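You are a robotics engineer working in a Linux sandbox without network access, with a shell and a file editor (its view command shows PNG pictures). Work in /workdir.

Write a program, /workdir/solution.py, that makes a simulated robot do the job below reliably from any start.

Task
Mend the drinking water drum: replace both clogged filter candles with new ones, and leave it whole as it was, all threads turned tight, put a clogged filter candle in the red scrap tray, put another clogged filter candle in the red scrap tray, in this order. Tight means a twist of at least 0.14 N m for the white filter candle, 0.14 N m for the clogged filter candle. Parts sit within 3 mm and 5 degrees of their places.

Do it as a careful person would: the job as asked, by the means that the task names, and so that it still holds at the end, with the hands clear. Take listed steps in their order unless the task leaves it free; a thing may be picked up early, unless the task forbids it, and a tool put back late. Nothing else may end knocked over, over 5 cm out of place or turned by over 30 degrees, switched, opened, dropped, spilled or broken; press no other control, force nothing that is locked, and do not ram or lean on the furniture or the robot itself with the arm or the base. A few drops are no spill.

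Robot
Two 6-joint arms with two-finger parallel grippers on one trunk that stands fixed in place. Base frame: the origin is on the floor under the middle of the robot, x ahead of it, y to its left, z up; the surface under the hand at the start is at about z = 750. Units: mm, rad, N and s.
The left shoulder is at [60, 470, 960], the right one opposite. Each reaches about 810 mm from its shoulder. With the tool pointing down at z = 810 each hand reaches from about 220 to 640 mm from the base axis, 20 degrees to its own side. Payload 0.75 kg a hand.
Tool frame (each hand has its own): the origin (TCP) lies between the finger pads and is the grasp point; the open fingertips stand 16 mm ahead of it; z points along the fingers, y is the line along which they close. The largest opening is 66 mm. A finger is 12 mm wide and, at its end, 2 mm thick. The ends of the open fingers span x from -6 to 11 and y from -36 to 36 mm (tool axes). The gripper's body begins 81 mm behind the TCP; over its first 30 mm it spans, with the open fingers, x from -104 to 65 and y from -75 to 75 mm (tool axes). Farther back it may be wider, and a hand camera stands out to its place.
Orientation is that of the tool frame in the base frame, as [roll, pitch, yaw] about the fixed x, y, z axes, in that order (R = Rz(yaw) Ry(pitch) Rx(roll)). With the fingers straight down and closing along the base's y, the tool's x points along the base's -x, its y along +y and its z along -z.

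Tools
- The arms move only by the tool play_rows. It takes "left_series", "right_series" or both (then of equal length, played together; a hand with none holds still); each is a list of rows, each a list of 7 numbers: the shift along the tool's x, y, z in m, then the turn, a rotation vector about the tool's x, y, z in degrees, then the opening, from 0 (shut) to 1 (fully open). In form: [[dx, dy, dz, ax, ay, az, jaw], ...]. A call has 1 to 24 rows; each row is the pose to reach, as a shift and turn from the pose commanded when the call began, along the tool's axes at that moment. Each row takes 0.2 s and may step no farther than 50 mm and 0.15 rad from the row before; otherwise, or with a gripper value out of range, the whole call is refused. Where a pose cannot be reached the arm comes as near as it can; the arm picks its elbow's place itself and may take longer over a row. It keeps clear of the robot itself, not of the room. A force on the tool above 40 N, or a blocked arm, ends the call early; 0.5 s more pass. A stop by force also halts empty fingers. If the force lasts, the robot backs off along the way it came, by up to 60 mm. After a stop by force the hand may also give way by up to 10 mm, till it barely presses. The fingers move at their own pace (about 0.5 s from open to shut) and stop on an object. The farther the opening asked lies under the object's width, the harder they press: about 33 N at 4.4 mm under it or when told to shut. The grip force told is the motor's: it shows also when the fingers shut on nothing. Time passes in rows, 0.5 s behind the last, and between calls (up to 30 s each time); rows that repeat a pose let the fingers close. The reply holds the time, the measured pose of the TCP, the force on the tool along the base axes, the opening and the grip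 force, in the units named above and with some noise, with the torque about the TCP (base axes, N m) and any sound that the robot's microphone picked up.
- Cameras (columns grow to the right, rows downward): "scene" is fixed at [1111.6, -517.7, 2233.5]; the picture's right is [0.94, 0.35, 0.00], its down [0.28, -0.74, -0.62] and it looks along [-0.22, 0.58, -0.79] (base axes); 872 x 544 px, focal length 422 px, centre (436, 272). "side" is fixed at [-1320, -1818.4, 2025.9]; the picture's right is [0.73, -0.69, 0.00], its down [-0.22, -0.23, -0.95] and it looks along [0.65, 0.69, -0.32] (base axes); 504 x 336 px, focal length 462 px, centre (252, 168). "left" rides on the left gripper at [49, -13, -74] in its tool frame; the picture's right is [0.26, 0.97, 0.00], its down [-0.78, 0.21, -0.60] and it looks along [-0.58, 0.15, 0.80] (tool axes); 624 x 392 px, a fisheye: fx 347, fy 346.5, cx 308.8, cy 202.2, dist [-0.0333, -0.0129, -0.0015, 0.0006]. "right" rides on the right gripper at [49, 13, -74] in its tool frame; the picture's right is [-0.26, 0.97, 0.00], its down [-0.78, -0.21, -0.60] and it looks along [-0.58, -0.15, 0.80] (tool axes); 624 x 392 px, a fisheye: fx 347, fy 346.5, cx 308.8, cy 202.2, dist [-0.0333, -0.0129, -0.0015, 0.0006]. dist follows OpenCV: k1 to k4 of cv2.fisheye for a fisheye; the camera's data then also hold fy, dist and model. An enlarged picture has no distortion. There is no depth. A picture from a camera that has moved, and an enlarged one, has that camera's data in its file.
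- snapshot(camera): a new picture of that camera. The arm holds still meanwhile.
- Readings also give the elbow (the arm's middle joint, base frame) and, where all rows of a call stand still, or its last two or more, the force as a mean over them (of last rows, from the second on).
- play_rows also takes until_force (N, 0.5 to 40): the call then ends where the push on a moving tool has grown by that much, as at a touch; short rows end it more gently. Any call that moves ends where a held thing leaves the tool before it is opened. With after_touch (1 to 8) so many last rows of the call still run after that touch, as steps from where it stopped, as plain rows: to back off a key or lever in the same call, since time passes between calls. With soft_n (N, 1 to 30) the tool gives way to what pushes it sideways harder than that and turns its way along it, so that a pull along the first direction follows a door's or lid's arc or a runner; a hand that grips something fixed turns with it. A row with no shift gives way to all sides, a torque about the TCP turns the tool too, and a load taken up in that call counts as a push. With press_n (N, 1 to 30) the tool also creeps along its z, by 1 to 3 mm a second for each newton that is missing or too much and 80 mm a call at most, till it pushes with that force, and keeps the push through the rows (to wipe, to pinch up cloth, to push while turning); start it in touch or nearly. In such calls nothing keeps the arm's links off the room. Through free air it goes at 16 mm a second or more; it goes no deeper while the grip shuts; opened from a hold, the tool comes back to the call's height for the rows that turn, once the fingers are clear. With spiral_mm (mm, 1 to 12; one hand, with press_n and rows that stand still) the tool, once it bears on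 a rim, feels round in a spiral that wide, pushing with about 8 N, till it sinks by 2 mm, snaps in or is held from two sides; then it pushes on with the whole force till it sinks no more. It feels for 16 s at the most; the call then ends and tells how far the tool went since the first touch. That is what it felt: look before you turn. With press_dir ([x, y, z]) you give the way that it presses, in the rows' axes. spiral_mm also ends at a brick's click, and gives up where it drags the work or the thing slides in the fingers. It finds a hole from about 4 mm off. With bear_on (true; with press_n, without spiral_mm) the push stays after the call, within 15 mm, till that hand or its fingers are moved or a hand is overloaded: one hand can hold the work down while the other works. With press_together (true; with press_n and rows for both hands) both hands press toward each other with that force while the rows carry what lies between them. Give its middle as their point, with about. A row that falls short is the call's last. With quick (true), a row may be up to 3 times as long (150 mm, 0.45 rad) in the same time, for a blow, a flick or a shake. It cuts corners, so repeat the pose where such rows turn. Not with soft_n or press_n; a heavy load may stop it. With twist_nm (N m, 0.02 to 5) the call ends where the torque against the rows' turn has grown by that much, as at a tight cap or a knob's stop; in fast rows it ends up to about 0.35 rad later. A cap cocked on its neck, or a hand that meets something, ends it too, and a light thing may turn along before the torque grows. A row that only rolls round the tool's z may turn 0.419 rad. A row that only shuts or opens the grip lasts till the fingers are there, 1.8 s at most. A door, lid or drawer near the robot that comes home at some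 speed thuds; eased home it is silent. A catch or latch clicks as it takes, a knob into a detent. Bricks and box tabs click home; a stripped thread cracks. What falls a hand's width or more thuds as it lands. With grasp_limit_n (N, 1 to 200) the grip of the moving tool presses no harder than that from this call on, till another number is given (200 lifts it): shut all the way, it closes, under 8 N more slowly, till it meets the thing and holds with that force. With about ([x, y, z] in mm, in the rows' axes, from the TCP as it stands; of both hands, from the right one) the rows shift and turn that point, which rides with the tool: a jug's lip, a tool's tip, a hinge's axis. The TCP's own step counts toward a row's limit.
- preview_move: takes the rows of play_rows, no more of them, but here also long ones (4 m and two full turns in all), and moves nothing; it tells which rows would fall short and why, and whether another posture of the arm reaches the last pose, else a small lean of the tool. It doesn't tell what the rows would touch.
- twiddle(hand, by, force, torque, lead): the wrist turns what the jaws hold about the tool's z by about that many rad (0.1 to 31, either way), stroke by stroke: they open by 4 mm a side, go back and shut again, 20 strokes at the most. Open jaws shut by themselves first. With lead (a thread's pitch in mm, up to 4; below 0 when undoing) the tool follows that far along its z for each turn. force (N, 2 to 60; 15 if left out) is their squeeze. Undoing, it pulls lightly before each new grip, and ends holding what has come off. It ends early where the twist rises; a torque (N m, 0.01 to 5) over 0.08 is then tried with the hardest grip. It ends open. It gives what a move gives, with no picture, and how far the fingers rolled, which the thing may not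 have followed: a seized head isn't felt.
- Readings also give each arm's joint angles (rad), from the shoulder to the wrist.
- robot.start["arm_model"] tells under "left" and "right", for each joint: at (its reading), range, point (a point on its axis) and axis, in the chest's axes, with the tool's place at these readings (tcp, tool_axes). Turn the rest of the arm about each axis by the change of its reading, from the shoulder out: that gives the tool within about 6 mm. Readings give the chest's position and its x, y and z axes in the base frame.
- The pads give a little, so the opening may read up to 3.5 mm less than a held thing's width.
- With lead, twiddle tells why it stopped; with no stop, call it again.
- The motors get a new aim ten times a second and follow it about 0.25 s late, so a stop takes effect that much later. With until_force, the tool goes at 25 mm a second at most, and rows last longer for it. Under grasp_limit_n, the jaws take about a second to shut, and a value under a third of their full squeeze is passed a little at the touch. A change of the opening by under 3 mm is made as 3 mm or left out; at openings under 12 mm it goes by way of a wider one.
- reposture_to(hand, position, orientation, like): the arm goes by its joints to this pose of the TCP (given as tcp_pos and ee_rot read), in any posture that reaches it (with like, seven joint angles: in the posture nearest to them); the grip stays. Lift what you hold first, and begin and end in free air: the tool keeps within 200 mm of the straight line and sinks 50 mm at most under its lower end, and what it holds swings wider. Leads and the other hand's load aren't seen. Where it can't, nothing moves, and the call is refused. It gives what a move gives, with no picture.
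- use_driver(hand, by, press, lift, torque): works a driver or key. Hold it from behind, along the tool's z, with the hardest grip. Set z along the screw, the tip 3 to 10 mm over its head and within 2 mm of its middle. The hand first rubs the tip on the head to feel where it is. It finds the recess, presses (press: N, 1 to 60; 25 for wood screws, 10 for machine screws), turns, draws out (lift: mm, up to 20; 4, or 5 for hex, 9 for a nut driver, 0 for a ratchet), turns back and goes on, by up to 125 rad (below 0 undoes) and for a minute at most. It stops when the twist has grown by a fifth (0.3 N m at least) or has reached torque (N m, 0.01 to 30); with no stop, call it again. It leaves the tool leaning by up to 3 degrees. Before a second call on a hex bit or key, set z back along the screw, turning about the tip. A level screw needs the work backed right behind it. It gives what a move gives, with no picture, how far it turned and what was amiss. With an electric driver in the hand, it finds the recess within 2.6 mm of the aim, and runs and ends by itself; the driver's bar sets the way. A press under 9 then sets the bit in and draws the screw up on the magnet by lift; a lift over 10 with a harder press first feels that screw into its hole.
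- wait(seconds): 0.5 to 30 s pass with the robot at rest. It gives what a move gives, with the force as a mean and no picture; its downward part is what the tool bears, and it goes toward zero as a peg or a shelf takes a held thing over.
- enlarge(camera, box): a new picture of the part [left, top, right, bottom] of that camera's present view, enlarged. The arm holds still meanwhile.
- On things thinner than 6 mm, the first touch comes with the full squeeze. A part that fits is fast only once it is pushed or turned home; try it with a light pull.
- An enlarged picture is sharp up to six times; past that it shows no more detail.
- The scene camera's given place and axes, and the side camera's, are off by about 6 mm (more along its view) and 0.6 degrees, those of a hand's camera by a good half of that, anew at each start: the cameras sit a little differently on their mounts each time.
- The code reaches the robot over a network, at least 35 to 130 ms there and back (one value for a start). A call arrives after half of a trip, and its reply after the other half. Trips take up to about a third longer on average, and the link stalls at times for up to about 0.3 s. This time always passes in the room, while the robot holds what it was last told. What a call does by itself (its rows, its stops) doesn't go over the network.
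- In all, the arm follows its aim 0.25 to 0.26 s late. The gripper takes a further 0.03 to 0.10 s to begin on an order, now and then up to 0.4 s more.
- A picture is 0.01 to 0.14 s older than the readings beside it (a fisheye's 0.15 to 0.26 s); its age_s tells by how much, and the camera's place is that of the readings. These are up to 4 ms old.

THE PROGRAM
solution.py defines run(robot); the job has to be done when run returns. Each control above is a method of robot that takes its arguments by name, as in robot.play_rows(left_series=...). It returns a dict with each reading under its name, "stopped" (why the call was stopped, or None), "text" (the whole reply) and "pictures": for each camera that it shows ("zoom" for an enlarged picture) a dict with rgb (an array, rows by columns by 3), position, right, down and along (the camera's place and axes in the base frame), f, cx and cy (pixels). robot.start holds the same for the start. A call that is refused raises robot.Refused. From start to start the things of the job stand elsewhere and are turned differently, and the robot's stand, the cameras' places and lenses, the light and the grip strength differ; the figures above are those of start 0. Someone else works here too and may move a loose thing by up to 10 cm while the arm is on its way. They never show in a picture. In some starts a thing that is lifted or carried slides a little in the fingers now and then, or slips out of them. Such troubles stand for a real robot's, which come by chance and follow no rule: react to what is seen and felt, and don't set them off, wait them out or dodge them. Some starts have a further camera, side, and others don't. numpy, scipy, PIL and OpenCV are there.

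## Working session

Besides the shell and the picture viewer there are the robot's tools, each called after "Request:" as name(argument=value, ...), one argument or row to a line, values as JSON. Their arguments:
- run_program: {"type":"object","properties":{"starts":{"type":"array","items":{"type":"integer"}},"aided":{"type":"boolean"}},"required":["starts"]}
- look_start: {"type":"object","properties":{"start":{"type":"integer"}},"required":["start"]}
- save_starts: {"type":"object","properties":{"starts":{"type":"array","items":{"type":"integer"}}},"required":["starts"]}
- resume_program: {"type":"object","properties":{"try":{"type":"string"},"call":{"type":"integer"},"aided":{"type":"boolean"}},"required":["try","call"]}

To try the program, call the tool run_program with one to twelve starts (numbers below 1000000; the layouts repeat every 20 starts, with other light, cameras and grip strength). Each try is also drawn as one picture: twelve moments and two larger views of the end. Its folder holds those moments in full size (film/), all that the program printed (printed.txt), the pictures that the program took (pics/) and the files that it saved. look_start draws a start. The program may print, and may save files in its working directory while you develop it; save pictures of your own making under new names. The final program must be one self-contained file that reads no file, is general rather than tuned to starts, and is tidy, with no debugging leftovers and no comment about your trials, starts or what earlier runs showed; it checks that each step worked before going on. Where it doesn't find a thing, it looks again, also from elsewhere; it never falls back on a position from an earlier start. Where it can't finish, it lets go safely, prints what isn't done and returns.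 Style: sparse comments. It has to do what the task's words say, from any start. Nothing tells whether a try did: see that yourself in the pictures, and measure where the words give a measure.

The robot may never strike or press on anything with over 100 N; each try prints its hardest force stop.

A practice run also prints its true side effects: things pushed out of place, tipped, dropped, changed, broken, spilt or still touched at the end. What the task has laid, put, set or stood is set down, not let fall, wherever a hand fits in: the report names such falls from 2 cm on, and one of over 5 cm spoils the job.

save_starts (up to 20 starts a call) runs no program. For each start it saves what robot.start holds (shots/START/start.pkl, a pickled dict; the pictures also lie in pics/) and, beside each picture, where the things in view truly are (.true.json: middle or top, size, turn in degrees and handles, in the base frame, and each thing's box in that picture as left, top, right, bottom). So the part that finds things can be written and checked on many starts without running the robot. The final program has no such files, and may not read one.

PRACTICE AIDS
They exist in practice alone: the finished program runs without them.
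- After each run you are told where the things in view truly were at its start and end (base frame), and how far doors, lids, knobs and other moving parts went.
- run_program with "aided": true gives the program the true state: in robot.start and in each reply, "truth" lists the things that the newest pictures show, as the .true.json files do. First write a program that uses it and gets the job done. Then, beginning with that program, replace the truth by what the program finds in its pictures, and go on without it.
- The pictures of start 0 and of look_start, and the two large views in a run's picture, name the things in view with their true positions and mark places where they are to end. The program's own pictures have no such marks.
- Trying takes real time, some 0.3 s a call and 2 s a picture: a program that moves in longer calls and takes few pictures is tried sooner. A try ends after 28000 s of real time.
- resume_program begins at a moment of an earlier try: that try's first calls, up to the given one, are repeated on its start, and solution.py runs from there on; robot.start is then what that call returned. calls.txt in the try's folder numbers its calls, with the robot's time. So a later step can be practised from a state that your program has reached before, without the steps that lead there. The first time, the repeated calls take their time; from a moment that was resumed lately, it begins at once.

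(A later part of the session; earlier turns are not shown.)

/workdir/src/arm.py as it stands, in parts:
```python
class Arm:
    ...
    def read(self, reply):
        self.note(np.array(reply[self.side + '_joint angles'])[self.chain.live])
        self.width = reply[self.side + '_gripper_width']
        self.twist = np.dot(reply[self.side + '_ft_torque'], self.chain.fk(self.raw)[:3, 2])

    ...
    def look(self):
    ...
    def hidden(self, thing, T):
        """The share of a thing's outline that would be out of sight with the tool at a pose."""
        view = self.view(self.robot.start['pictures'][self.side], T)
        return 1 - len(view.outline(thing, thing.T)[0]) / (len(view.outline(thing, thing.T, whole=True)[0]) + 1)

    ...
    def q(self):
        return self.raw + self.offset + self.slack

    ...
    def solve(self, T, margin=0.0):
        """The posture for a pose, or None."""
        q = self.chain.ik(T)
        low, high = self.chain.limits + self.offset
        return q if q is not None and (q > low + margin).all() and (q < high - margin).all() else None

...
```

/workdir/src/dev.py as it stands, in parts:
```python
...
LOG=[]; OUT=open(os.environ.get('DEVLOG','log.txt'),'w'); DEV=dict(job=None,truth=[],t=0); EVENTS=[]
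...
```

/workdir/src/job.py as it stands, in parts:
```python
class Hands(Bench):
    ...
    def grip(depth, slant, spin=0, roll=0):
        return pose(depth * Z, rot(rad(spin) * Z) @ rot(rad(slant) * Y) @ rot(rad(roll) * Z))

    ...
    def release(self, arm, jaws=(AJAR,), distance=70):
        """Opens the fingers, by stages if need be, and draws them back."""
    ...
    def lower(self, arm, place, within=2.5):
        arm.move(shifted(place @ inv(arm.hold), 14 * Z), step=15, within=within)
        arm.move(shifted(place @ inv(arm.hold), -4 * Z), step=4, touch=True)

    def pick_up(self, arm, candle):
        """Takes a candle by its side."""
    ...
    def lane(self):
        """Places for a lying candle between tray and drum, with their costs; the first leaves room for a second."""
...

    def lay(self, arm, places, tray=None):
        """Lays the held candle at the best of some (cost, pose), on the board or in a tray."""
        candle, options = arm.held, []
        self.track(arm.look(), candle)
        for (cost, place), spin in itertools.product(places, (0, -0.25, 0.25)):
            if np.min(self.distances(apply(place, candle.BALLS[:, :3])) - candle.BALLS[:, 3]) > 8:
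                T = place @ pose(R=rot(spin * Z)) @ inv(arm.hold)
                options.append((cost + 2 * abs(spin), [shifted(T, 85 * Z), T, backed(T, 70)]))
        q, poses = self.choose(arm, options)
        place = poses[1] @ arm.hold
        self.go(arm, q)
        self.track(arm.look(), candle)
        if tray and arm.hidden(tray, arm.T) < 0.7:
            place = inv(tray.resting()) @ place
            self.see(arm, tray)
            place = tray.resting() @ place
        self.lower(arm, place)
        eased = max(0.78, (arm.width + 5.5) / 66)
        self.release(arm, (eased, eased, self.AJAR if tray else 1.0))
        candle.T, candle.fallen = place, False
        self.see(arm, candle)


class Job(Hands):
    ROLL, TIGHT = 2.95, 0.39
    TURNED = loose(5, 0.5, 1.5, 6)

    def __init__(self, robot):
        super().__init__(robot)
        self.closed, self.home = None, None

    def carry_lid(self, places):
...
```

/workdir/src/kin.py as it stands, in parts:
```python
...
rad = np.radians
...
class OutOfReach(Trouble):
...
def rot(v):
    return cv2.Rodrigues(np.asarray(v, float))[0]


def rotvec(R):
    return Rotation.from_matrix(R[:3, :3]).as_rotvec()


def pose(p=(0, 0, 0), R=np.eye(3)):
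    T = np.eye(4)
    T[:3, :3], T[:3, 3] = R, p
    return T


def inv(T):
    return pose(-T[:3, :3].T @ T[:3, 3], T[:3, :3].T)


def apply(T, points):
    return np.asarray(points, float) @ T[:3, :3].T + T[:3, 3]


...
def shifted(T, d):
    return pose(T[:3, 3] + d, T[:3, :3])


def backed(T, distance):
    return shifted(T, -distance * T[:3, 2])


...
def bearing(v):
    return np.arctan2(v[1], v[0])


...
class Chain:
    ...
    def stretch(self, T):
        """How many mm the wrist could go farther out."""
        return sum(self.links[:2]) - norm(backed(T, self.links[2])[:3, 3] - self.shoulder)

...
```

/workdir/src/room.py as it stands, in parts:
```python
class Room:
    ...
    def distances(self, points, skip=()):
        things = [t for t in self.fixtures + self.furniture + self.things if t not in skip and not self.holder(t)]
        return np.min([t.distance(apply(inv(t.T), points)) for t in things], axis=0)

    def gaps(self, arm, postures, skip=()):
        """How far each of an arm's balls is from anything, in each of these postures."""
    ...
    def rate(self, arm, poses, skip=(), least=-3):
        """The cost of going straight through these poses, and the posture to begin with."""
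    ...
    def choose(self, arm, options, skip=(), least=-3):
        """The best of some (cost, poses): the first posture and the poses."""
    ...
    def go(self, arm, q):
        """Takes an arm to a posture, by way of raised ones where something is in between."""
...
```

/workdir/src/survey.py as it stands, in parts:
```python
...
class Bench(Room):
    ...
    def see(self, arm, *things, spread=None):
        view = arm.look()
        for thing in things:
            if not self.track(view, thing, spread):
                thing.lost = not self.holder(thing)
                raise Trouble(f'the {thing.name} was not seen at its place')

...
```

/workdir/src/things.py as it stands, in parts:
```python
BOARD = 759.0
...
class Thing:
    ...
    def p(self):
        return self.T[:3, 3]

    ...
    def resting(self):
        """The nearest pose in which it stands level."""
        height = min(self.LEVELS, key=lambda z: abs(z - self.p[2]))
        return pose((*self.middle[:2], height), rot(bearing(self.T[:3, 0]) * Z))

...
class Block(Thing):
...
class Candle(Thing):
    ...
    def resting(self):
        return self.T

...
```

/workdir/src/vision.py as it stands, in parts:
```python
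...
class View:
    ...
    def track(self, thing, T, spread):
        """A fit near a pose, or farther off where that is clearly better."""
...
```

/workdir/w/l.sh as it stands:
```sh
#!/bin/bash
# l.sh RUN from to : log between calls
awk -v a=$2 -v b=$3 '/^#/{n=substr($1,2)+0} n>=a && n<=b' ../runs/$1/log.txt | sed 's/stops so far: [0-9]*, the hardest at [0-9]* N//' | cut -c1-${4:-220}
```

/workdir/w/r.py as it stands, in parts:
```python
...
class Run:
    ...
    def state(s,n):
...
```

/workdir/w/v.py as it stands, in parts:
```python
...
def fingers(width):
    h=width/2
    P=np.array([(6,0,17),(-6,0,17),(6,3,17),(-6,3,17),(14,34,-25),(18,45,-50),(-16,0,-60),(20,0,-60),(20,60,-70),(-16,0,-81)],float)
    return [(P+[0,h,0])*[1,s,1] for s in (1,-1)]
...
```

Request:
run_program(
  starts=[61,62,65,67,70,71,72,74,75,77,78,79],
  aided=true,
)

```text
start 61: the program ran to its end; ended at 757 s after 353 calls; force stops 0; side effects: none; picture: runs/025_start61/film.png
truly, at the start (base frame, mm): drum lid middle [430.0, 150.0, 930.0], turned -90.0 degrees; white filter candle middle [335.0, -295.0, 826.0], turned -90.0 degrees; white filter candle middle [335.0, -385.0, 826.0], turned -90.0 degrees; scrap top [473.0, -335.0, 763.0], turned -90.0 degrees; filter drum middle [430.0, 150.0, 838.0], turned -90.0 degrees; red scrap tray middle [473.0, -335.0, 786.0], turned -90.0 degrees; filter board middle [565.0, -50.0, 762.0], turned -90.0 degrees
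truly, at the end (base frame, mm): drum lid middle [604.0, 332.0, 780.0], turned -90.0 degrees; white filter candle middle [335.0, -295.0, 826.0], turned -90.0 degrees; white filter candle middle [335.0, -385.0, 826.0], turned -90.0 degrees; clogged filter candle middle [420.0, -74.0, 783.0], turned 137.0 degrees; clogged filter candle middle [429.0, 105.0, 849.0], turned -87.0 degrees; scrap top [473.0, -335.0, 763.0], turned -90.0 degrees
Trouble: the clogged candle slipped out of the left hand.
Trouble: the clogged candle slipped out of the left hand.
Trouble: the clogged candle slipped out of the left hand.
", line 1797, in logged
    try: step(*a)
         ~~~~^^^^
  File "solution.py", line 1836, in lay_aside
    s.see(s.right,candle); s.find_drum(); s.clear(); raise RuntimeError('test over')
                                                     ^^^^^^^^^^^^^^^^^^^^^^^^^^^^^^^
RuntimeError: test over

start 62: the program ran to its end; ended at 817 s after 387 calls; force stops 0; side effects: none; picture: runs/025_start62/film.png
truly, at the start (base frame, mm): drum lid middle [530.0, 250.0, 930.0], turned -90.0 degrees; white filter candle middle [435.0, -195.0, 826.0], turned -90.0 degrees; white filter candle middle [435.0, -285.0, 826.0], turned -90.0 degrees; scrap top [573.0, -235.0, 763.0], turned -90.0 degrees; red scrap tray middle [573.0, -235.0, 786.0], turned -90.0 degrees
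truly, at the end (base frame, mm): drum lid middle [704.0, 433.0, 780.0], turned -90.0 degrees; white filter candle middle [435.0, -195.0, 826.0], turned -90.0 degrees; white filter candle middle [435.0, -285.0, 826.0], turned -90.0 degrees; clogged filter candle middle [512.0, 309.0, 849.0], turned -91.0 degrees; clogged filter candle middle [462.0, 32.0, 783.0], turned 134.0 degrees; scrap top [573.0, -235.0, 763.0], turned -90.0 degrees
Trouble: the clogged candle slipped out of the left hand.
Trouble: the clogged candle slipped out of the left hand.
Trouble: the clogged candle slipped out of the left hand.
", line 1797, in logged
    try: step(*a)
         ~~~~^^^^
  File "solution.py", line 1836, in lay_aside
    s.see(s.right,candle); s.find_drum(); s.clear(); raise RuntimeError('test over')
                                                     ^^^^^^^^^^^^^^^^^^^^^^^^^^^^^^^
RuntimeError: test over

start 65: the program ran to its end; ended at 712 s after 340 calls; force stops 0; side effects: none; picture: runs/025_start65/film.png
truly, at the start (base frame, mm): drum lid middle [480.0, 350.0, 930.0], turned -90.0 degrees; white filter candle middle [385.0, -95.0, 826.0], turned -90.0 degrees; white filter candle middle [385.0, -185.0, 826.0], turned -90.0 degrees; scrap top [523.0, -135.0, 763.0], turned -90.0 degrees; red scrap tray middle [523.0, -135.0, 786.0], turned -90.0 degrees; filter drum middle [480.0, 350.0, 838.0], turned -90.0 degrees
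truly, at the end (base frame, mm): drum lid middle [654.0, 533.0, 780.0], turned -92.0 degrees; white filter candle middle [385.0, -95.0, 826.0], turned -90.0 degrees; white filter candle middle [385.0, -185.0, 826.0], turned -90.0 degrees; clogged filter candle middle [405.0, 118.0, 783.0], turned 162.0 degrees; clogged filter candle middle [481.0, 302.0, 849.0], turned -93.0 degrees; scrap top [523.0, -135.0, 763.0], turned -90.0 degrees
Trouble: the clogged candle slipped out of the left hand.
Trouble: the clogged candle slipped out of the left hand.
Trouble: the clogged candle slipped out of the left hand.
", line 1797, in logged
    try: step(*a)
         ~~~~^^^^
  File "solution.py", line 1836, in lay_aside
    s.see(s.right,candle); s.find_drum(); s.clear(); raise RuntimeError('test over')
                                                     ^^^^^^^^^^^^^^^^^^^^^^^^^^^^^^^
RuntimeError: test over

start 67: the program ran to its end; ended at 739 s after 347 calls; force stops 0; side effects: none; picture: runs/025_start67/film.png
truly, at the start (base frame, mm): drum lid middle [430.0, 350.0, 930.0], turned -90.0 degrees; white filter candle middle [335.0, -95.0, 826.0], turned -90.0 degrees; white filter candle middle [335.0, -185.0, 826.0], turned -90.0 degrees; scrap top [473.0, -135.0, 763.0], turned -90.0 degrees; filter drum middle [430.0, 350.0, 838.0], turned -90.0 degrees; red scrap tray middle [473.0, -135.0, 786.0], turned -90.0 degrees; filter board middle [565.0, 150.0, 762.0], turned -90.0 degrees
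truly, at the end (base frame, mm): drum lid middle [605.0, 535.0, 780.0], turned -91.0 degrees; white filter candle middle [335.0, -95.0, 826.0], turned -90.0 degrees; white filter candle middle [335.0, -185.0, 826.0], turned -90.0 degrees; clogged filter candle middle [430.0, 398.0, 849.0], turned -86.0 degrees; clogged filter candle middle [377.0, 116.0, 783.0], turned 152.0 degrees; scrap top [473.0, -135.0, 763.0], turned -90.0 degrees
Trouble: the clogged candle slipped out of the left hand.
Trouble: the clogged candle slipped out of the left hand.
Trouble: the clogged candle slipped out of the left hand.
", line 1797, in logged
    try: step(*a)
         ~~~~^^^^
  File "solution.py", line 1836, in lay_aside
    s.see(s.right,candle); s.find_drum(); s.clear(); raise RuntimeError('test over')
                                                     ^^^^^^^^^^^^^^^^^^^^^^^^^^^^^^^
RuntimeError: test over

start 70: the program ran to its end; ended at 732 s after 346 calls; force stops 1, the hardest at 40 N; side effects: wf drum was pushed out of place; wf old1 is still touched; wf old1 was dropped, not set down; clogged filter candle was let fall 5 cm into its place; picture: runs/025_start70/film.png
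truly, at the start (base frame, mm): drum lid middle [530.0, 150.0, 930.0], turned -90.0 degrees; white filter candle middle [435.0, -295.0, 826.0], turned -90.0 degrees; white filter candle middle [435.0, -385.0, 826.0], turned -90.0 degrees; scrap top [573.0, -335.0, 763.0], turned -90.0 degrees
truly, at the end (base frame, mm): drum lid middle [704.0, 333.0, 780.0], turned -90.0 degrees; white filter candle middle [435.0, -295.0, 826.0], turned -90.0 degrees; white filter candle middle [435.0, -385.0, 826.0], turned -90.0 degrees; clogged filter candle middle [493.0, 232.0, 849.0], turned -93.0 degrees; clogged filter candle middle [520.0, 192.0, 1064.0], turned 158.0 degrees; scrap top [573.0, -335.0, 763.0], turned -90.0 degrees; filter drum middle [491.0, 182.0, 838.0], turned -93.0 degrees; filter board middle [665.0, -50.0, 762.0], turned -90.0 degrees
Trouble: the clogged candle slipped out of the left hand.
Trouble: the clogged candle slipped out of the left hand.
Trouble: the clogged candle slipped out of the left hand.
Trouble: the left hand has no room or reach.
Trouble: the left hand has no room or reach.
Trouble: the left hand has no room or reach.
Trouble: the left hand has no room or reach.
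Trouble: the left hand has no room or reach.
Trouble: the left hand has no room or reach.
Trouble: the left hand has no room or reach.
Trouble: the left hand has no room or reach.
Trouble: the left hand has no room or reach.
Trouble: the left hand has no room or reach.
Trouble: the left hand has no room or reach.
e 1691, in attempt
    step(*arguments)
    ~~~~^^^^^^^^^^^^
  File "solution.py", line 1800, in logged
    if DEV['troubles']>DEV.get('most',9): raise RuntimeError('too many troubles')
                                          ^^^^^^^^^^^^^^^^^^^^^^^^^^^^^^^^^^^^^^^
RuntimeError: too many troubles

start 71: the program ran to its end; ended at 701 s after 334 calls; force stops 0; side effects: none; picture: runs/025_start71/film.png
truly, at the start (base frame, mm): drum lid middle [480.0, 200.0, 930.0], turned -90.0 degrees; white filter candle middle [385.0, -245.0, 826.0], turned -90.0 degrees; white filter candle middle [385.0, -335.0, 826.0], turned -90.0 degrees; scrap top [523.0, -285.0, 763.0], turned -90.0 degrees; filter drum middle [480.0, 200.0, 838.0], turned -90.0 degrees; red scrap tray middle [523.0, -285.0, 786.0], turned -90.0 degrees; filter board middle [615.0, 0.0, 762.0], turned -90.0 degrees
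truly, at the end (base frame, mm): drum lid middle [658.0, 376.0, 780.0], turned -92.0 degrees; white filter candle middle [385.0, -245.0, 826.0], turned -90.0 degrees; white filter candle middle [385.0, -335.0, 826.0], turned -90.0 degrees; clogged filter candle middle [456.0, -45.0, 783.0], turned 145.0 degrees; clogged filter candle middle [473.0, 162.0, 849.0], turned -87.0 degrees; scrap top [523.0, -285.0, 763.0], turned -90.0 degrees
Trouble: the clogged candle slipped out of the left hand.
Trouble: the clogged candle slipped out of the left hand.
Trouble: the clogged candle slipped out of the left hand.
", line 1797, in logged
    try: step(*a)
         ~~~~^^^^
  File "solution.py", line 1836, in lay_aside
    s.see(s.right,candle); s.find_drum(); s.clear(); raise RuntimeError('test over')
                                                     ^^^^^^^^^^^^^^^^^^^^^^^^^^^^^^^
RuntimeError: test over

start 72: the program ran to its end; ended at 683 s after 328 calls; force stops 0; side effects: none; picture: runs/025_start72/film.png
truly, at the start (base frame, mm): drum lid middle [530.0, 300.0, 930.0], turned -90.0 degrees; white filter candle middle [435.0, -145.0, 826.0], turned -90.0 degrees; white filter candle middle [435.0, -235.0, 826.0], turned -90.0 degrees; scrap top [573.0, -185.0, 763.0], turned -90.0 degrees; filter drum middle [530.0, 300.0, 838.0], turned -90.0 degrees
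truly, at the end (base frame, mm): drum lid middle [702.0, 485.0, 780.0], turned -90.0 degrees; white filter candle middle [435.0, -145.0, 826.0], turned -90.0 degrees; white filter candle middle [435.0, -235.0, 826.0], turned -90.0 degrees; clogged filter candle middle [428.0, 70.0, 783.0], turned -35.0 degrees; clogged filter candle middle [527.0, 257.0, 849.0], turned -87.0 degrees; scrap top [573.0, -185.0, 763.0], turned -90.0 degrees
Trouble: the clogged candle slipped out of the left hand.
Trouble: the clogged candle slipped out of the left hand.
Trouble: the clogged candle slipped out of the left hand.
", line 1797, in logged
    try: step(*a)
         ~~~~^^^^
  File "solution.py", line 1836, in lay_aside
    s.see(s.right,candle); s.find_drum(); s.clear(); raise RuntimeError('test over')
                                                     ^^^^^^^^^^^^^^^^^^^^^^^^^^^^^^^
RuntimeError: test over

start 74: the program ran to its end; ended at 705 s after 330 calls; force stops 0; side effects: none; picture: runs/025_start74/film.png
truly, at the start (base frame, mm): drum lid middle [430.0, 200.0, 930.0], turned -90.0 degrees; white filter candle middle [335.0, -245.0, 826.0], turned -90.0 degrees; white filter candle middle [335.0, -335.0, 826.0], turned -90.0 degrees; scrap top [473.0, -285.0, 763.0], turned -90.0 degrees; filter drum middle [430.0, 200.0, 838.0], turned -90.0 degrees; red scrap tray middle [473.0, -285.0, 786.0], turned -90.0 degrees; filter board middle [565.0, 0.0, 762.0], turned -90.0 degrees
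truly, at the end (base frame, mm): drum lid middle [622.0, 361.0, 780.0], turned -90.0 degrees; white filter candle middle [335.0, -245.0, 826.0], turned -90.0 degrees; white filter candle middle [335.0, -335.0, 826.0], turned -90.0 degrees; clogged filter candle middle [426.0, 261.0, 849.0], turned -91.0 degrees; clogged filter candle middle [424.0, 12.0, 783.0], turned 163.0 degrees; scrap top [473.0, -285.0, 763.0], turned -90.0 degrees
Trouble: the clogged candle slipped out of the left hand.
Trouble: the clogged candle slipped out of the left hand.
Trouble: the clogged candle slipped out of the left hand.
", line 1797, in logged
    try: step(*a)
         ~~~~^^^^
  File "solution.py", line 1836, in lay_aside
    s.see(s.right,candle); s.find_drum(); s.clear(); raise RuntimeError('test over')
                                                     ^^^^^^^^^^^^^^^^^^^^^^^^^^^^^^^
RuntimeError: test over

start 75: the program ran to its end; ended at 953 s after 429 calls; force stops 0; side effects: wf old1 was dropped, not set down; picture: runs/025_start75/film.png
truly, at the start (base frame, mm): drum lid middle [480.0, 150.0, 930.0], turned -90.0 degrees; white filter candle middle [385.0, -295.0, 826.0], turned -90.0 degrees; white filter candle middle [385.0, -385.0, 826.0], turned -90.0 degrees; scrap top [523.0, -335.0, 763.0], turned -90.0 degrees; red scrap tray middle [523.0, -335.0, 786.0], turned -90.0 degrees; filter board middle [615.0, -50.0, 762.0], turned -90.0 degrees; filter drum middle [480.0, 150.0, 838.0], turned -90.0 degrees
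truly, at the end (base frame, mm): drum lid middle [654.0, 335.0, 780.0], turned -91.0 degrees; white filter candle middle [385.0, -295.0, 826.0], turned -90.0 degrees; white filter candle middle [385.0, -385.0, 826.0], turned -90.0 degrees; clogged filter candle middle [476.0, 205.0, 849.0], turned -94.0 degrees; clogged filter candle middle [459.0, -68.0, 783.0], turned -35.0 degrees; scrap top [523.0, -335.0, 763.0], turned -90.0 degrees
Trouble: the clogged candle slipped out of the left hand.
Trouble: the clogged candle slipped out of the left hand.
Trouble: the clogged candle slipped out of the left hand.
Trouble: the clogged candle slipped out of the left hand.
Trouble: the clogged candle slipped out of the left hand.
", line 1797, in logged
    try: step(*a)
         ~~~~^^^^
  File "solution.py", line 1836, in lay_aside
    s.see(s.right,candle); s.find_drum(); s.clear(); raise RuntimeError('test over')
                                                     ^^^^^^^^^^^^^^^^^^^^^^^^^^^^^^^
RuntimeError: test over

start 77: the program ran to its end; ended at 757 s after 342 calls; force stops 0; side effects: none; picture: runs/025_start77/film.png
truly, at the start (base frame, mm): drum lid middle [430.0, 250.0, 930.0], turned -90.0 degrees; white filter candle middle [335.0, -195.0, 826.0], turned -90.0 degrees; white filter candle middle [335.0, -285.0, 826.0], turned -90.0 degrees; scrap top [473.0, -235.0, 763.0], turned -90.0 degrees; filter drum middle [430.0, 250.0, 838.0], turned -90.0 degrees; red scrap tray middle [473.0, -235.0, 786.0], turned -90.0 degrees; filter board middle [565.0, 50.0, 762.0], turned -90.0 degrees
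truly, at the end (base frame, mm): drum lid middle [607.0, 432.0, 780.0], turned -87.0 degrees; white filter candle middle [335.0, -195.0, 826.0], turned -90.0 degrees; white filter candle middle [335.0, -285.0, 826.0], turned -90.0 degrees; clogged filter candle middle [425.0, 313.0, 849.0], turned -89.0 degrees; clogged filter candle middle [408.0, 65.0, 783.0], turned 148.0 degrees; scrap top [473.0, -235.0, 763.0], turned -90.0 degrees
Trouble: the clogged candle slipped out of the left hand.
Trouble: the clogged candle slipped out of the left hand.
Trouble: the clogged candle slipped out of the left hand.
", line 1797, in logged
    try: step(*a)
         ~~~~^^^^
  File "solution.py", line 1836, in lay_aside
    s.see(s.right,candle); s.find_drum(); s.clear(); raise RuntimeError('test over')
                                                     ^^^^^^^^^^^^^^^^^^^^^^^^^^^^^^^
RuntimeError: test over

start 78: the program ran to its end; ended at 793 s after 354 calls; force stops 0; side effects: none; picture: runs/025_start78/film.png
truly, at the start (base frame, mm): drum lid middle [530.0, 250.0, 930.0], turned -90.0 degrees; white filter candle middle [435.0, -195.0, 826.0], turned -90.0 degrees; white filter candle middle [435.0, -285.0, 826.0], turned -90.0 degrees; scrap top [573.0, -235.0, 763.0], turned -90.0 degrees; red scrap tray middle [573.0, -235.0, 786.0], turned -90.0 degrees
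truly, at the end (base frame, mm): drum lid middle [709.0, 426.0, 780.0], turned -88.0 degrees; white filter candle middle [435.0, -195.0, 826.0], turned -90.0 degrees; white filter candle middle [435.0, -285.0, 826.0], turned -90.0 degrees; clogged filter candle middle [525.0, 306.0, 849.0], turned -93.0 degrees; clogged filter candle middle [449.0, 19.0, 783.0], turned 165.0 degrees; scrap top [573.0, -235.0, 763.0], turned -90.0 degrees
Trouble: the clogged candle slipped out of the left hand.
Trouble: the clogged candle slipped out of the left hand.
Trouble: the clogged candle slipped out of the left hand.
Trouble: the clogged candle slipped out of the left hand.
", line 1797, in logged
    try: step(*a)
         ~~~~^^^^
  File "solution.py", line 1836, in lay_aside
    s.see(s.right,candle); s.find_drum(); s.clear(); raise RuntimeError('test over')
                                                     ^^^^^^^^^^^^^^^^^^^^^^^^^^^^^^^
RuntimeError: test over

start 79: the program ran to its end; ended at 384 s after 192 calls; force stops 0; side effects: wf old0 is still touched; picture: runs/025_start79/film.png
truly, at the start (base frame, mm): drum lid middle [530.0, 350.0, 930.0], turned -90.0 degrees; white filter candle middle [435.0, -95.0, 826.0], turned -90.0 degrees; white filter candle middle [435.0, -185.0, 826.0], turned -90.0 degrees; scrap top [573.0, -135.0, 763.0], turned -90.0 degrees; filter drum middle [530.0, 350.0, 838.0], turned -90.0 degrees; red scrap tray middle [573.0, -135.0, 786.0], turned -90.0 degrees
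truly, at the end (base frame, mm): drum lid middle [712.0, 528.0, 780.0], turned -90.0 degrees; white filter candle middle [435.0, -95.0, 826.0], turned -90.0 degrees; white filter candle middle [435.0, -185.0, 826.0], turned -90.0 degrees; clogged filter candle middle [508.0, 341.0, 1016.0], turned 77.0 degrees; clogged filter candle middle [529.0, 299.0, 849.0], turned -89.0 degrees; scrap top [573.0, -135.0, 763.0], turned -90.0 degrees; filter drum middle [529.0, 349.0, 838.0], turned -89.0 degrees; filter board middle [665.0, 150.0, 762.0], turned -90.0 degrees; filter leaflet middle [846.0, 144.0, 892.0], turned -90.0 degrees
Trouble: the clogged candle slipped out of the left hand.
Trouble: the left hand has no room or reach.
Trouble: the left hand has no room or reach.
Trouble: the left hand has no room or reach.
Trouble: the left hand has no room or reach.
Trouble: the left hand has no room or reach.
Trouble: the left hand has no room or reach.
Trouble: the left hand has no room or reach.
Trouble: the left hand has no room or reach.
Trouble: the left hand has no room or reach.
Trouble: the left hand has no room or reach.
Trouble: the left hand has no room or reach.
Trouble: the left hand has no room or reach.
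Trouble: the left hand has no room or reach.
e 1691, in attempt
    step(*arguments)
    ~~~~^^^^^^^^^^^^
  File "solution.py", line 1800, in logged
    if DEV['troubles']>DEV.get('most',9): raise RuntimeError('too many troubles')
                                          ^^^^^^^^^^^^^^^^^^^^^^^^^^^^^^^^^^^^^^^
RuntimeError: too many troubles
```

```bash
cd /workdir/w; for s in 75 78 70 79; do echo "=== $s"; grep -E "DROP|TROUBLE|tight|thud|NEAR|left the tool" ../runs/025_start$s/log.txt | cut -c1-200 | uniq | head -24; done; grep -c NEAR ../runs/025_*/log.txt | tr '\n' ' '
```

```text
=== 75
#157 t321.3 take_out.move l 10 [473.5, 112.6, 992.1] q [ 0.72  0.62  0.87 -0.01  1.52  1.31] F [0.7, -0.1, 0.7] tw -0.02 w 0.0 stopped in row 6 (left hand): the held thing left the tool; the commanded
!! TROUBLE the clogged candle slipped out of the left hand ['take_out', 'move', 'follow', 'play', 'ended', 'check_loads']
     tight right 0 99
     tight left 24 3.4
#175 t373.7 fish_out.move l 20 [463.2, 140.8, 861.9] q [ 0.71  0.81  0.98 -0.06  1.51  2.77] F [9.7, -7.7, 1.6] tw 0.01 w 0.0 stopped in row 8 (left hand): the held thing left the tool; the commanded 
!! TROUBLE the clogged candle slipped out of the left hand ['lay_aside', 'fetch', 'fetch', 'fish_out', 'move', 'follow', 'play', 'ended', 'check_loads']
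     tight right 0 99
     tight left 24 4.6
   DROP 0
#243 t518.8 _drop.grip l 2 [462.8, 113.6, 1037.7] q [ 0.73  0.52  0.91 -0.02  1.51  2.22] F [0.2, 0.9, -7.6] tw 0.03 w 57.6 heard: thud
!! TROUBLE the clogged candle slipped out of the left hand ['lay_aside', '_drop', 'check_loads']
     tight right 0 99
     tight left 12 6.1
   DROP 1
#302 t656.0 _drop.grip l 2 [455.5, 116.7, 1020.5] q [ 0.79  0.47  1.06 -0.15  1.41  0.69] F [11.1, -9.9, -0.2] tw -0.02 w 57.6 heard: thud
!! TROUBLE the clogged candle slipped out of the left hand ['lay_aside', '_drop', 'check_loads']
     tight right 0 99
     tight left 12 6.2
   DROP 2
#368 t807.9 _drop.grip l 2 [424.5, 121.7, 1017.0] q [ 0.86  0.25  1.46 -0.29  1.06  0.85] F [11.9, -13.5, 2.8] tw -0.01 w 57.0 heard: thud
!! TROUBLE the clogged candle slipped out of the left hand ['lay_aside', '_drop', 'check_loads']
     tight right 0 99
     tight left 24 4.3
=== 78
   DROP 0
#151 t316.9 _drop.grip l 2 [515.5, 207.9, 1041.9] q [ 0.54  0.46  1.   -0.04  1.47  1.8 ] F [-15.9, 8.6, -8.8] tw -0.01 w 57.6 heard: thud
!! TROUBLE the clogged candle slipped out of the left hand ['lay_aside', '_drop', 'check_loads']
     tight right 0 99
     tight left 21 4.0
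#166 t367.0 fish_out.move l 21 [507.7, 240.1, 873.6] q [ 0.52  0.83  0.92 -0.12  1.67  2.52] F [4.4, -3.1, 0.9] tw -0.04 w 0.0 stopped in row 11 (left hand): the held thing left the tool; the commande
!! TROUBLE the clogged candle slipped out of the left hand ['lay_aside', 'fetch', 'fetch', 'fish_out', 'move', 'follow', 'play', 'ended', 'check_loads']
     tight right 0 99
     tight left 24 2.8
   DROP 1
#240 t524.7 _drop.grip l 2 [493.8, 216.6, 1018.2] q [ 0.56  0.22  1.48 -0.08  1.02  1.83] F [10.4, -6.3, 0.2] tw 0.02 w 57.6 heard: thud
!! TROUBLE the clogged candle slipped out of the left hand ['lay_aside', '_drop', 'check_loads']
     tight right 0 99
     tight left 24 4.7
   DROP 2
#299 t664.1 _drop.grip l 2 [518.2, 224.5, 1017.7] q [0.45 0.43 1.13 0.11 1.38 1.68] F [2.9, -2.6, -4.9] tw -0.02 w 57.6 heard: thud
!! TROUBLE the clogged candle slipped out of the left hand ['lay_aside', '_drop', 'check_loads']
     tight right 0 99
     tight left 24 5.2
=== 70
   DROP 0
#166 t334.5 _drop.grip l 2 [480.0, 145.4, 1034.9] q [0.65 0.48 0.98 0.02 1.47 2.17] F [2.3, -0.9, 1.7] tw -0.01 w 57.6 heard: thud stops so far: 1, the hardest at 40 N
!! TROUBLE the clogged candle slipped out of the left hand ['lay_aside', '_drop', 'check_loads']
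     tight right 0 99
     tight left 24 6.1
   DROP 1
#230 t480.7 _drop.grip l 2 [471.0, 151.4, 1013.6] q [0.61 0.33 1.32 0.14 1.15 2.08] F [3.2, -1.7, 2.3] tw 0.02 w 57.6 heard: thud stops so far: 1, the hardest at 40 N
!! TROUBLE the clogged candle slipped out of the left hand ['lay_aside', '_drop', 'check_loads']
     tight right 0 99
     tight left 24 5.1
   DROP 2
#298 t643.8 _drop.grip l 2 [461.2, 155.0, 1009.7] q [ 0.7   0.22  1.53 -0.11  0.92  2.29] F [1.9, -2.3, 1.6] tw 0.04 w 57.6 heard: thud stops so far: 1, the hardest at 40 N
!! TROUBLE the clogged candle slipped out of the left hand ['lay_aside', '_drop', 'check_loads']
     tight right 0 99
     tight left 12 6.8
!! TROUBLE the left hand has no room or reach ['lay_aside', 'lay_aside', 'fetch', 'fetch', 'lay', 'wrapped', 'choose']
=== 79
   NEAR SOCKET
   DROP 0
#145 t319.5 _drop.grip l 2 [536.2, 404.4, 1045.4] q [ 0.12  0.49  0.92  0.04  1.78 -1.02] F [-16.5, 1.2, -6.5] tw -0.02 w 57.0 heard: thud
!! TROUBLE the clogged candle slipped out of the left hand ['lay_aside', '_drop', 'check_loads']
     tight right 0 99
     tight left 13 7.1
!! TROUBLE the left hand has no room or reach ['lay_aside', 'fetch', 'fetch', 'lay', 'wrapped', 'choose']
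../runs/025_start61/log.txt:1 ../runs/025_start62/log.txt:0 ../runs/025_start65/log.txt:1 ../runs/025_start67/log.txt:0 ../runs/025_start70/log.txt:0 ../runs/025_start71/log.txt:1 ../runs/025_start72/log.txt:1 ../runs/025_start74/log.txt:0 ../runs/025_start75/log.txt:0 ../runs/025_start77/log.txt:0 ../runs/025_start78/log.txt:0 ../runs/025_start79/log.txt:1 
```

```bash
cd /workdir/w && for r in 024_start60 024_start66 024_start79 024_start65 024_start67 025_start61 025_start62 025_start65 025_start67 025_start71 025_start72 025_start74 025_start75 025_start77 025_start78; do echo "$r: $(grep -A1 DROP ../runs/$r/log.txt | grep grip | sed 's/.*l 2 \[\([^]]*\)\].* w [0-9.]*/\1/' | tr '\n' '|')"; done
```

```text
024_start60: 419.7, 195.4, 1045.5 heard: thud|439.1, 235.1, 1019.4 heard: thud|388.4, 203.2, 1021.8 heard: thud|
024_start66: 422.9, 166.4, 1044.0 heard: thud|469.0, 171.5, 1019.7 heard: thud|397.1, 176.2, 1020.4|
024_start79: 528.0, 308.8, 1039.1 heard: thud|490.2, 329.2, 1011.5 heard: thud|493.2, 337.5, 1020.7 heard: thud|
024_start65: 479.8, 290.8, 1043.5|469.1, 322.0, 1021.3 heard: thud|447.4, 308.1, 1024.6 heard: thud|
024_start67: 433.7, 297.2, 1041.1 heard: thud|447.6, 311.8, 1012.1 heard: thud|395.4, 312.3, 1015.6 heard: thud|
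025_start61: 428.4, 196.7, 1048.7 heard: thud|384.5, 193.6, 1018.7 heard: thud|392.6, 162.1, 1016.6 heard: thud|
025_start62: 496.0, 215.7, 1043.9 heard: thud|483.8, 222.0, 1017.5 heard: thud|484.8, 220.6, 1018.9|
025_start65: 474.1, 393.1, 1045.5 heard: thud|506.4, 384.8, 1017.4 heard: thud|522.5, 368.4, 1008.1 heard: thud|
025_start67: 437.4, 295.5, 1037.7 heard: thud|451.4, 312.4, 1013.5 heard: thud|407.7, 314.4, 1019.3 heard: thud|
025_start71: 464.9, 253.2, 1048.0 heard: thud|445.8, 237.2, 1010.8 heard: thud|468.7, 231.4, 1018.0 heard: thud|
025_start72: 532.0, 353.2, 1046.5 heard: thud|474.7, 335.3, 1014.7 heard: thud|495.6, 343.5, 1020.3 heard: thud|
025_start74: 426.3, 168.8, 1047.2 heard: thud|396.6, 167.2, 1017.1 heard: thud|397.7, 210.8, 1016.3 heard: thud|
025_start75: 462.8, 113.6, 1037.7 heard: thud|455.5, 116.7, 1020.5 heard: thud|424.5, 121.7, 1017.0 heard: thud|
025_start77: 436.7, 198.5, 1040.9 heard: thud|386.2, 215.7, 1025.0 heard: thud|424.3, 238.9, 1025.5 heard: thud|
025_start78: 515.5, 207.9, 1041.9 heard: thud|493.8, 216.6, 1018.2 heard: thud|518.2, 224.5, 1017.7 heard: thud|
```

```bash
cd /workdir/w && cat >> r.py <<'EOF'

def furnish(R):
    J=R.job
    for e in R.LOG:
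        if 'carry_lid' in e['who']: break
    a,b=(apply(e['things'][f'new{k}'][0],60*Z) for k in (0,1))
    J.board=pose((*(a+b)[:2]/2,BOARD),rot((bearing(b-a)-np.pi/2)*Z))
    J.furniture=[Block(J.board,(-35,-80,0),(35,80,16)),Block(J.board@pose((314,0,0),rot(rad(30)*Y)),(0,74,-200),(200,494,305))]
    return J
EOF
cat > t74.py <<'EOF'
from r import *
import collections
for name in ('025_start70','025_start79'):
    R=Run(name); J=furnish(R)
    n=[e['n'] for e in R.LOG if e['who'][-2:]==['lay','look'] and e['kw'].get('camera')=='left']
    n=n[2] if '70' in name else n[0]
    R.state(n); arm=J.left; c=arm.held
    print(name,n,'tool in candle',inv(arm.hold)[:3].round(2))
    why=collections.Counter()
    for (cost,place),spin in itertools.product(J.lane(),(0,-.25,.25)):
        if np.min(J.distances(apply(place,c.BALLS[:,:3]))-c.BALLS[:,3])<=8: why['cand']+=1; continue
        T=place@pose(R=rot(spin*Z))@inv(arm.hold); poses=[shifted(T,85*Z),T,backed(T,70)]
        if min(arm.chain.stretch(p) for p in poses)<6: why['stretch']+=1; continue
        qs=[arm.solve(p) for p in poses]
        if any(q is None for q in qs): why['limit']+=1; continue
        if min(q[4] for q in qs)<.2: why['bend']+=1; continue
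        g=J.gaps(arm,qs).min(0)
        if g.min()<-3: why['gap',int(g.argmin())]+=1; continue
        why['ok?',J.rate(arm,poses)[0]<1e9]+=1
    print(why)
EOF
python3 t74.py
```

```text
025_start70 251 tool in candle [[ 0.22  0.05  0.97 -5.97]
 [-0.02 -1.    0.05 -0.49]
 [ 0.98 -0.03 -0.22 93.16]]
Counter({'stretch': 1417, 'cand': 111, ('gap', 13): 14, ('ok?', np.True_): 3, ('gap', 12): 2, ('gap', 8): 1})
025_start79 160 tool in candle [[ 0.65 -0.03  0.76 -1.82]
 [ 0.05 -0.99 -0.09 -0.16]
 [ 0.76  0.1  -0.64 96.59]]
Counter({'stretch': 153, ('ok?', np.True_): 77, 'cand': 39, ('gap', 21): 22, ('gap', 8): 4, ('ok?', False): 3, ('gap', 11): 1, ('gap', 22): 1})
```

```bash
cd /workdir/w && ./l.sh 025_start79 146 168 170 | grep -v SNAP;  ./l.sh 025_start70 312 324 170 | grep -v SNAP
```

```text
#146 t322.2 look_at.go l 7 [508.4, 391.9, 1018.2] q [ 0.28  0.46  1.1  -0.26  1.76 -1.1 ] F [21.4, -6.3, 6.1] tw -0.01 w 57.0
     find clogged0 0.76/68 [502.9 328.9 807.2] tilt 89.2 err [ 9.9 -4.1  1.2]
     track clogged0 0.81/75 [502.8 328.9 806.8] tilt 89.1 err [ 9.8 -4.1  0.8] moved [-0.  -0.  -0.3] 
     track drum 0.84/346 [539.6 345.9 838. ] tilt 0.6 yaw -89.1 err [10.6 -4.1 -0. ] moved [ 1.5 -0.1 -0. ] 
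     gauge [28.  20.6]
#148 t329.7 park.go l 19 [323.7, 384.9, 1276.2] q [ 0.27 -0.49  1.42  0.06  1.54  0.04] F [7.8, -2.7, 12.5] tw 0.01 w 57.0
     tight right 0 99
     tight left 13 7.1
     plan [ 0.12  0.7   0.94  0.27  1.75 -2.08] [528. 351. 965.] [-0.28 -0.23 -0.93]
#149 t338.3 fish_out.grip l 2 [323.1, 385.0, 1275.2] q [ 0.27 -0.49  1.42  0.06  1.54  0.04] F [5.4, -1.6, 6.5] tw 0.03 w 57.0
#150 t343.8 fish_out.go l 24 [529.4, 361.2, 957.2] q [ 0.1   0.67  0.97  0.32  1.78 -2.03] F [-23.5, 1.6, -5.4] tw -0.02 w 57.0
#151 t345.2 fish_out.go l 3 [530.1, 361.6, 949.9] q [ 0.1   0.69  0.96  0.32  1.79 -2.07] F [-23.2, 1.2, -3.7] tw -0.03 w 57.0
#152 t347.3 fish_out.move l 7 [531.5, 360.8, 882.5] q [ 0.1   0.74  1.1   0.33  1.6  -2.13] F [4.3, -1.3, 4.8] tw -0.06 w 57.0
     track clogged0 0.76/116 [501.5 330.8 805.6] tilt 89.0 err [ 8.5 -2.2 -0.4] moved [-1.3  1.9 -1.3] 
#154 t348.9 fish_out.move l 4 [530.2, 366.4, 853.0] q [ 0.09  0.77  1.14  0.31  1.53 -2.15] F [5.2, -1.6, 5.0] tw 0.01 w 57.0
#155 t350.5 fish_out.move l 5 [520.2, 352.0, 821.3] q [ 0.11  0.79  1.22  0.34  1.44 -2.16] F [5.4, 1.2, 5.2] tw -0.02 w 57.0
#156 t351.8 fish_out.grip l 2 [520.0, 352.2, 821.1] q [ 0.11  0.79  1.22  0.34  1.44 -2.16] F [-1.6, 0.5, 5.6] tw 0.04 w 52.0
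#157 t356.4 fish_out.move l 20 [518.8, 353.9, 954.2] q [ 0.12  0.67  0.98  0.33  1.82 -2.03] F [-0.9, 0.0, -10.2] tw 0.01 w 49.2
#158 t357.9 fish_out.move l 4 [519.3, 357.6, 971.2] q [ 0.11  0.64  0.98  0.32  1.81 -2.05] F [19.2, -3.3, -1.9] tw -0.03 w 49.2
     track clogged0 0.52/119 [506.5 331.6 952.4] tilt 70.8 err [ 9.5 -7.4 12.4] moved [ 3.6 -0.8 -4.2] 
     track clogged0 0.79/98 [506.9 335.3 938.5] tilt 52.6 err [ 9.9 -3.7 -1.5] moved [  0.7   4.2 -15. ] 
!! TROUBLE the left hand has no room or reach ['lay_aside', 'fetch', 'fetch', 'lay', 'wrapped', 'choose']
#161 t360.8 recover.move l 3 [521.3, 358.0, 989.7] q [ 0.11  0.63  0.93  0.33  1.86 -2.01] F [-0.4, -0.5, -10.9] tw -0.01 w 49.2
== lay_aside ['clogged0'] try 2 t360.8
     track clogged0 0.79/100 [510.  336.2 956.5] tilt 51.5 err [11.  -2.8 -1.5] moved [ 0.5 -0.3 -0.2] 
     track clogged0 0.79/100 [510.1 336.2 956.6] tilt 51.4 err [11.1 -2.8 -1.4] moved [ 0.   0.  -0.1] 
!! TROUBLE the left hand has no room or reach ['lay_aside', 'fetch', 'fetch', 'lay', 'wrapped', 'choose']
#164 t363.5 recover.move l 3 [523.5, 358.4, 1002.7] q [ 0.11  0.64  0.86  0.33  1.91 -1.99] F [-26.4, 3.4, -9.9] tw 0.0 w 49.2
== lay_aside ['clogged0'] try 3 t363.5
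     track clogged0 0.81/100 [512.8 336.  969.1] tilt 51.5 err [10.8 -3.  -0.9] moved [ 0.1 -0.3  0.2] 
     track clogged0 0.80/100 [512.8 335.9 969.1] tilt 51.6 err [10.8 -3.1 -0.9] moved [ 0.  -0.1  0. ] 
!! TROUBLE the left hand has no room or reach ['lay_aside', 'fetch', 'fetch', 'lay', 'wrapped', 'choose']
#167 t366.1 recover.move l 3 [526.2, 358.6, 1014.8] q [ 0.11  0.67  0.78  0.33  1.97 -1.96] F [-28.4, 2.9, -11.3] tw -0.02 w 49.2
== lay_aside ['clogged0'] try 4 t366.1
     track clogged0 0.81/100 [515.4 335.6 981.3] tilt 51.5 err [11.4 -3.4 -0.7] moved [-0.   0.1 -0. ] 
     track clogged0 0.83/111 [531.1 195.2 948. ] tilt 71.1 err [2.1 0.2 1. ] moved [-0.7 -2.9 -8.2] 
     track clogged0 0.82/113 [531.2 195.3 948.3] tilt 71.1 err [1.2 0.3 1.3] moved [ 0. -0. -0.] 
!! TROUBLE the left hand has no room or reach ['lay_aside', 'lay_aside', 'fetch', 'fetch', 'lay', 'wrapped', 'choose']
#314 t693.0 recover.move l 3 [502.5, 180.5, 971.7] q [ 0.72  0.55  1.11 -0.37  1.4   1.65] F [-4.1, 4.9, -11.2] tw 0.0 w 50.9 
== lay_aside ['clogged0'] try 4 t693.0
     track clogged0 0.82/112 [529.5 194.5 957. ] tilt 70.5 err [2.5 0.5 2. ] moved [ 0. -0.  0.] 
     track clogged0 0.82/112 [529.6 194.5 957.2] tilt 70.4 err [2.6 0.5 2.2] moved [-0.  0. -0.] 
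!! TROUBLE the left hand has no room or reach ['lay_aside', 'lay_aside', 'fetch', 'fetch', 'lay', 'wrapped', 'choose']
#317 t696.4 recover.move l 3 [501.1, 179.5, 982.5] q [ 0.72  0.55  1.08 -0.36  1.44  1.63] F [-6.6, 5.2, -10.3] tw -0.02 w 50.9 
== lay_aside ['clogged0'] try 5 t696.4
     track clogged0 0.84/112 [528.1 193.3 967.2] tilt 69.8 err [2.1 0.3 1.2] moved [-0. -0. -0.] 
     track clogged0 0.84/112 [528.1 193.3 967.4] tilt 69.8 err [2.1 0.3 1.4] moved [ 0.  0. -0.] 
!! TROUBLE the left hand has no room or reach ['lay_aside', 'lay_aside', 'fetch', 'fetch', 'lay', 'wrapped', 'choose']
#320 t700.4 recover.move l 3 [499.5, 178.8, 994.7] q [ 0.72  0.55  1.04 -0.35  1.48  1.61] F [-7.0, 5.6, -10.4] tw -0.03 w 50.9 
== lay_aside ['clogged0'] try 6 t700.4
     track clogged0 0.85/111 [526.4 192.5 979.1] tilt 69.2 err [2.4 0.5 1.1] moved [-0. -0. -0.] 
     track clogged0 0.85/112 [526.5 192.4 979.2] tilt 69.2 err [2.5 0.4 1.2] moved [ 0.  0. -0.] 
!! TROUBLE the left hand has no room or reach ['lay_aside', 'lay_aside', 'fetch', 'fetch', 'lay', 'wrapped', 'choose']
#323 t704.6 recover.move l 3 [498.7, 178.5, 1007.9] q [ 0.72  0.55  0.99 -0.35  1.52  1.58] F [-6.8, 6.2, -11.1] tw -0.03 w 50.9 
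== lay_aside ['clogged0'] try 0 t704.6
     track clogged0 0.86/111 [525.5 192.1 992.2] tilt 68.9 err [1.5 0.1 1.2] moved [ 0.  -0.1 -0. ] 
```

```bash
cd /workdir && python3 - <<'EOF'
s=open('src/job.py').read()
a=s.index("    def lay(self"); b=s.index("class Job(Hands)")
s=s[:a]+'''    def way_down(self, arm, places):
        """Plans how to lay the held candle; where the hand cannot level it, it has to pivot in the fingers."""
        hold, balls = arm.hold, arm.held.BALLS
        places = [(cost + 2 * abs(spin), place @ pose(R=rot(spin * Z))) for cost, place in places
                  if np.min(self.distances(apply(place, balls[:, :3])) - balls[:, 3]) > 8 for spin in (0, -0.25, 0.25)]
        try:
            for pivot in (pose(R=rot(angle * Y)) for angle in (0, 0.35, -0.35, 0.7, -0.7)):
                arm.hold = pivot @ hold
                tools = [(cost, place @ inv(arm.hold)) for cost, place in places]
                with contextlib.suppress(OutOfReach):
                    q, poses = self.choose(arm, [(cost, [shifted(T, 85 * Z), T, backed(T, 70)]) for cost, T in tools])
                    return q, poses[1] @ arm.hold, pivot
        finally:
            arm.hold = hold
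        raise OutOfReach(f'the {arm.side} hand has no place for the {arm.held.name}')

    def lay(self, arm, places, tray=None):
        """Lays the held candle at the best of some (cost, pose), on the board or in a tray."""
        candle = arm.held
        self.track(arm.look(), candle)
        q, place, pivot = self.way_down(arm, places)
        self.go(arm, q)
        self.track(arm.look(), candle)
        if tray and arm.hidden(tray, arm.T) < 0.7:
            place = inv(tray.resting()) @ place
            self.see(arm, tray)
            place = tray.resting() @ place
        arm.hold = pivot @ arm.hold
        self.lower(arm, place)
        eased = max(0.78, (arm.width + 5.5) / 66)
        self.release(arm, (eased, eased, self.AJAR if tray else 1.0))
        candle.T, candle.fallen = place, False
        self.see(arm, candle)


'''+s[b:]
open('src/job.py','w').write(s)
EOF
cd w && cat > t75.py <<'EOF'
from r import *
for name in sys.argv[1:]:
    R=Run(name); J=furnish(R); J.park=lambda arm:None
    firsts=[e['n'] for i,e in enumerate(R.LOG) if 'lay_aside' in e['who'] and 'take_out' in R.LOG[i-1]['who']]
    for n in firsts[:2]:
        R.state(n); arm=J.left; c=arm.held
        if c is None: continue
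        J.right.raw=J.PARKED.copy(); out=[]
        for roll in (0,180):
            for slant in (70,90,110,130,150):
                arm.hold=inv(backed(J.grip(94,slant,0,roll),8))
                try:
                    q,place,pivot=J.way_down(arm,J.lane()); a=rotvec(pivot)[1]
                    # can the right hand take it from there?
                    arm.held=None; T0=c.T; c.T=place; lraw=arm.raw; arm.raw=J.PARKED.copy()
                    J.close_on=lambda *a:1/0
                    try: J.pick_up(J.right,c)
                    except ZeroDivisionError: ok=''
                    except OutOfReach: ok='!R'
                    arm.held=c; c.T=T0; arm.raw=lraw
                    out.append(f'{a:+.2f}{ok}' if abs(a)>.01 else '0'+ok)
                except OutOfReach: out.append('XX')
            out.append('|')
        print(name,n,J.drum.p[:2].round(),' '.join(f'{o:6}' for o in out),flush=True)
EOF
timeout 550 python3 t75.py 021_start60 021_start61 021_start62 021_start65 021_start70 > a.txt & timeout 550 python3 t75.py 022_start72 022_start79 021_start67 021_start71 022_start75 > b.txt; wait; cat a.txt b.txt
```

```text
021_start60 141 [428. 250.] 0      0      0      0      +0.35  |      0      0      0      0      -0.35  |     
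021_start61 149 [428. 149.] 0      0      0      0      +0.70  |      0      0      0      0      -0.35  |     
021_start61 396 [422. 151.] -0.70  -0.35  0      +0.35  +0.70  |      +0.70  +0.35  0      0      -0.35  |     
021_start62 165 [515. 251.] 0      0      0      0      +0.35  |      0      0      0      0      -0.35  |     
021_start62 650 [502. 258.] 0      +0.35  +0.70  XX     XX     |      0      0      -0.35  -0.70  XX     |     
021_start65 143 [473. 357.] 0      0      0      0      +0.35  |      0      0      0      0      -0.35  |     
021_start65 432 [470. 360.] 0      0      0      0      +0.35  |      0      0      0      0      -0.35  |     
021_start70 208 [499. 168.] 0      +0.35  +0.70  XX     XX     |      0      0      0      -0.35  -0.70  |     
021_start70 492 [530. 156.] XX     XX     XX     XX     XX     |      0      0      -0.35  -0.70  XX     |     
022_start72 144 [527. 308.] 0      0      0      0      +0.35  |      0      0      0      0      -0.35  |     
022_start72 376 [524. 309.] 0      0      0      0      +0.35  |      0      0      0      0      -0.35  |     
022_start79 136 [539. 346.] 0      0      0      0      +0.35  |      0      0      0      0      -0.35  |     
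022_start79 377 [541. 338.] 0      0      0      0      +0.35  |      0      0      0      0      -0.35  |     
021_start67 151 [422. 354.] 0      0      0      0      +0.35  |      0      0      0      0      0      |     
021_start67 425 [418. 360.] 0      0      0      0      +0.35  |      0      0      0      0      0!R    |     
021_start71 144 [480. 208.] 0      0      0      0      +0.35  |      0      0      0      0      -0.35  |     
021_start71 437 [470. 219.] 0      0      0      +0.35  +0.70  |      0      0      0      0      -0.35  |     
022_start75 167 [481. 143.] 0      0      +0.35  +0.70  XX     |      0      0      0      0      -0.35  |     
```

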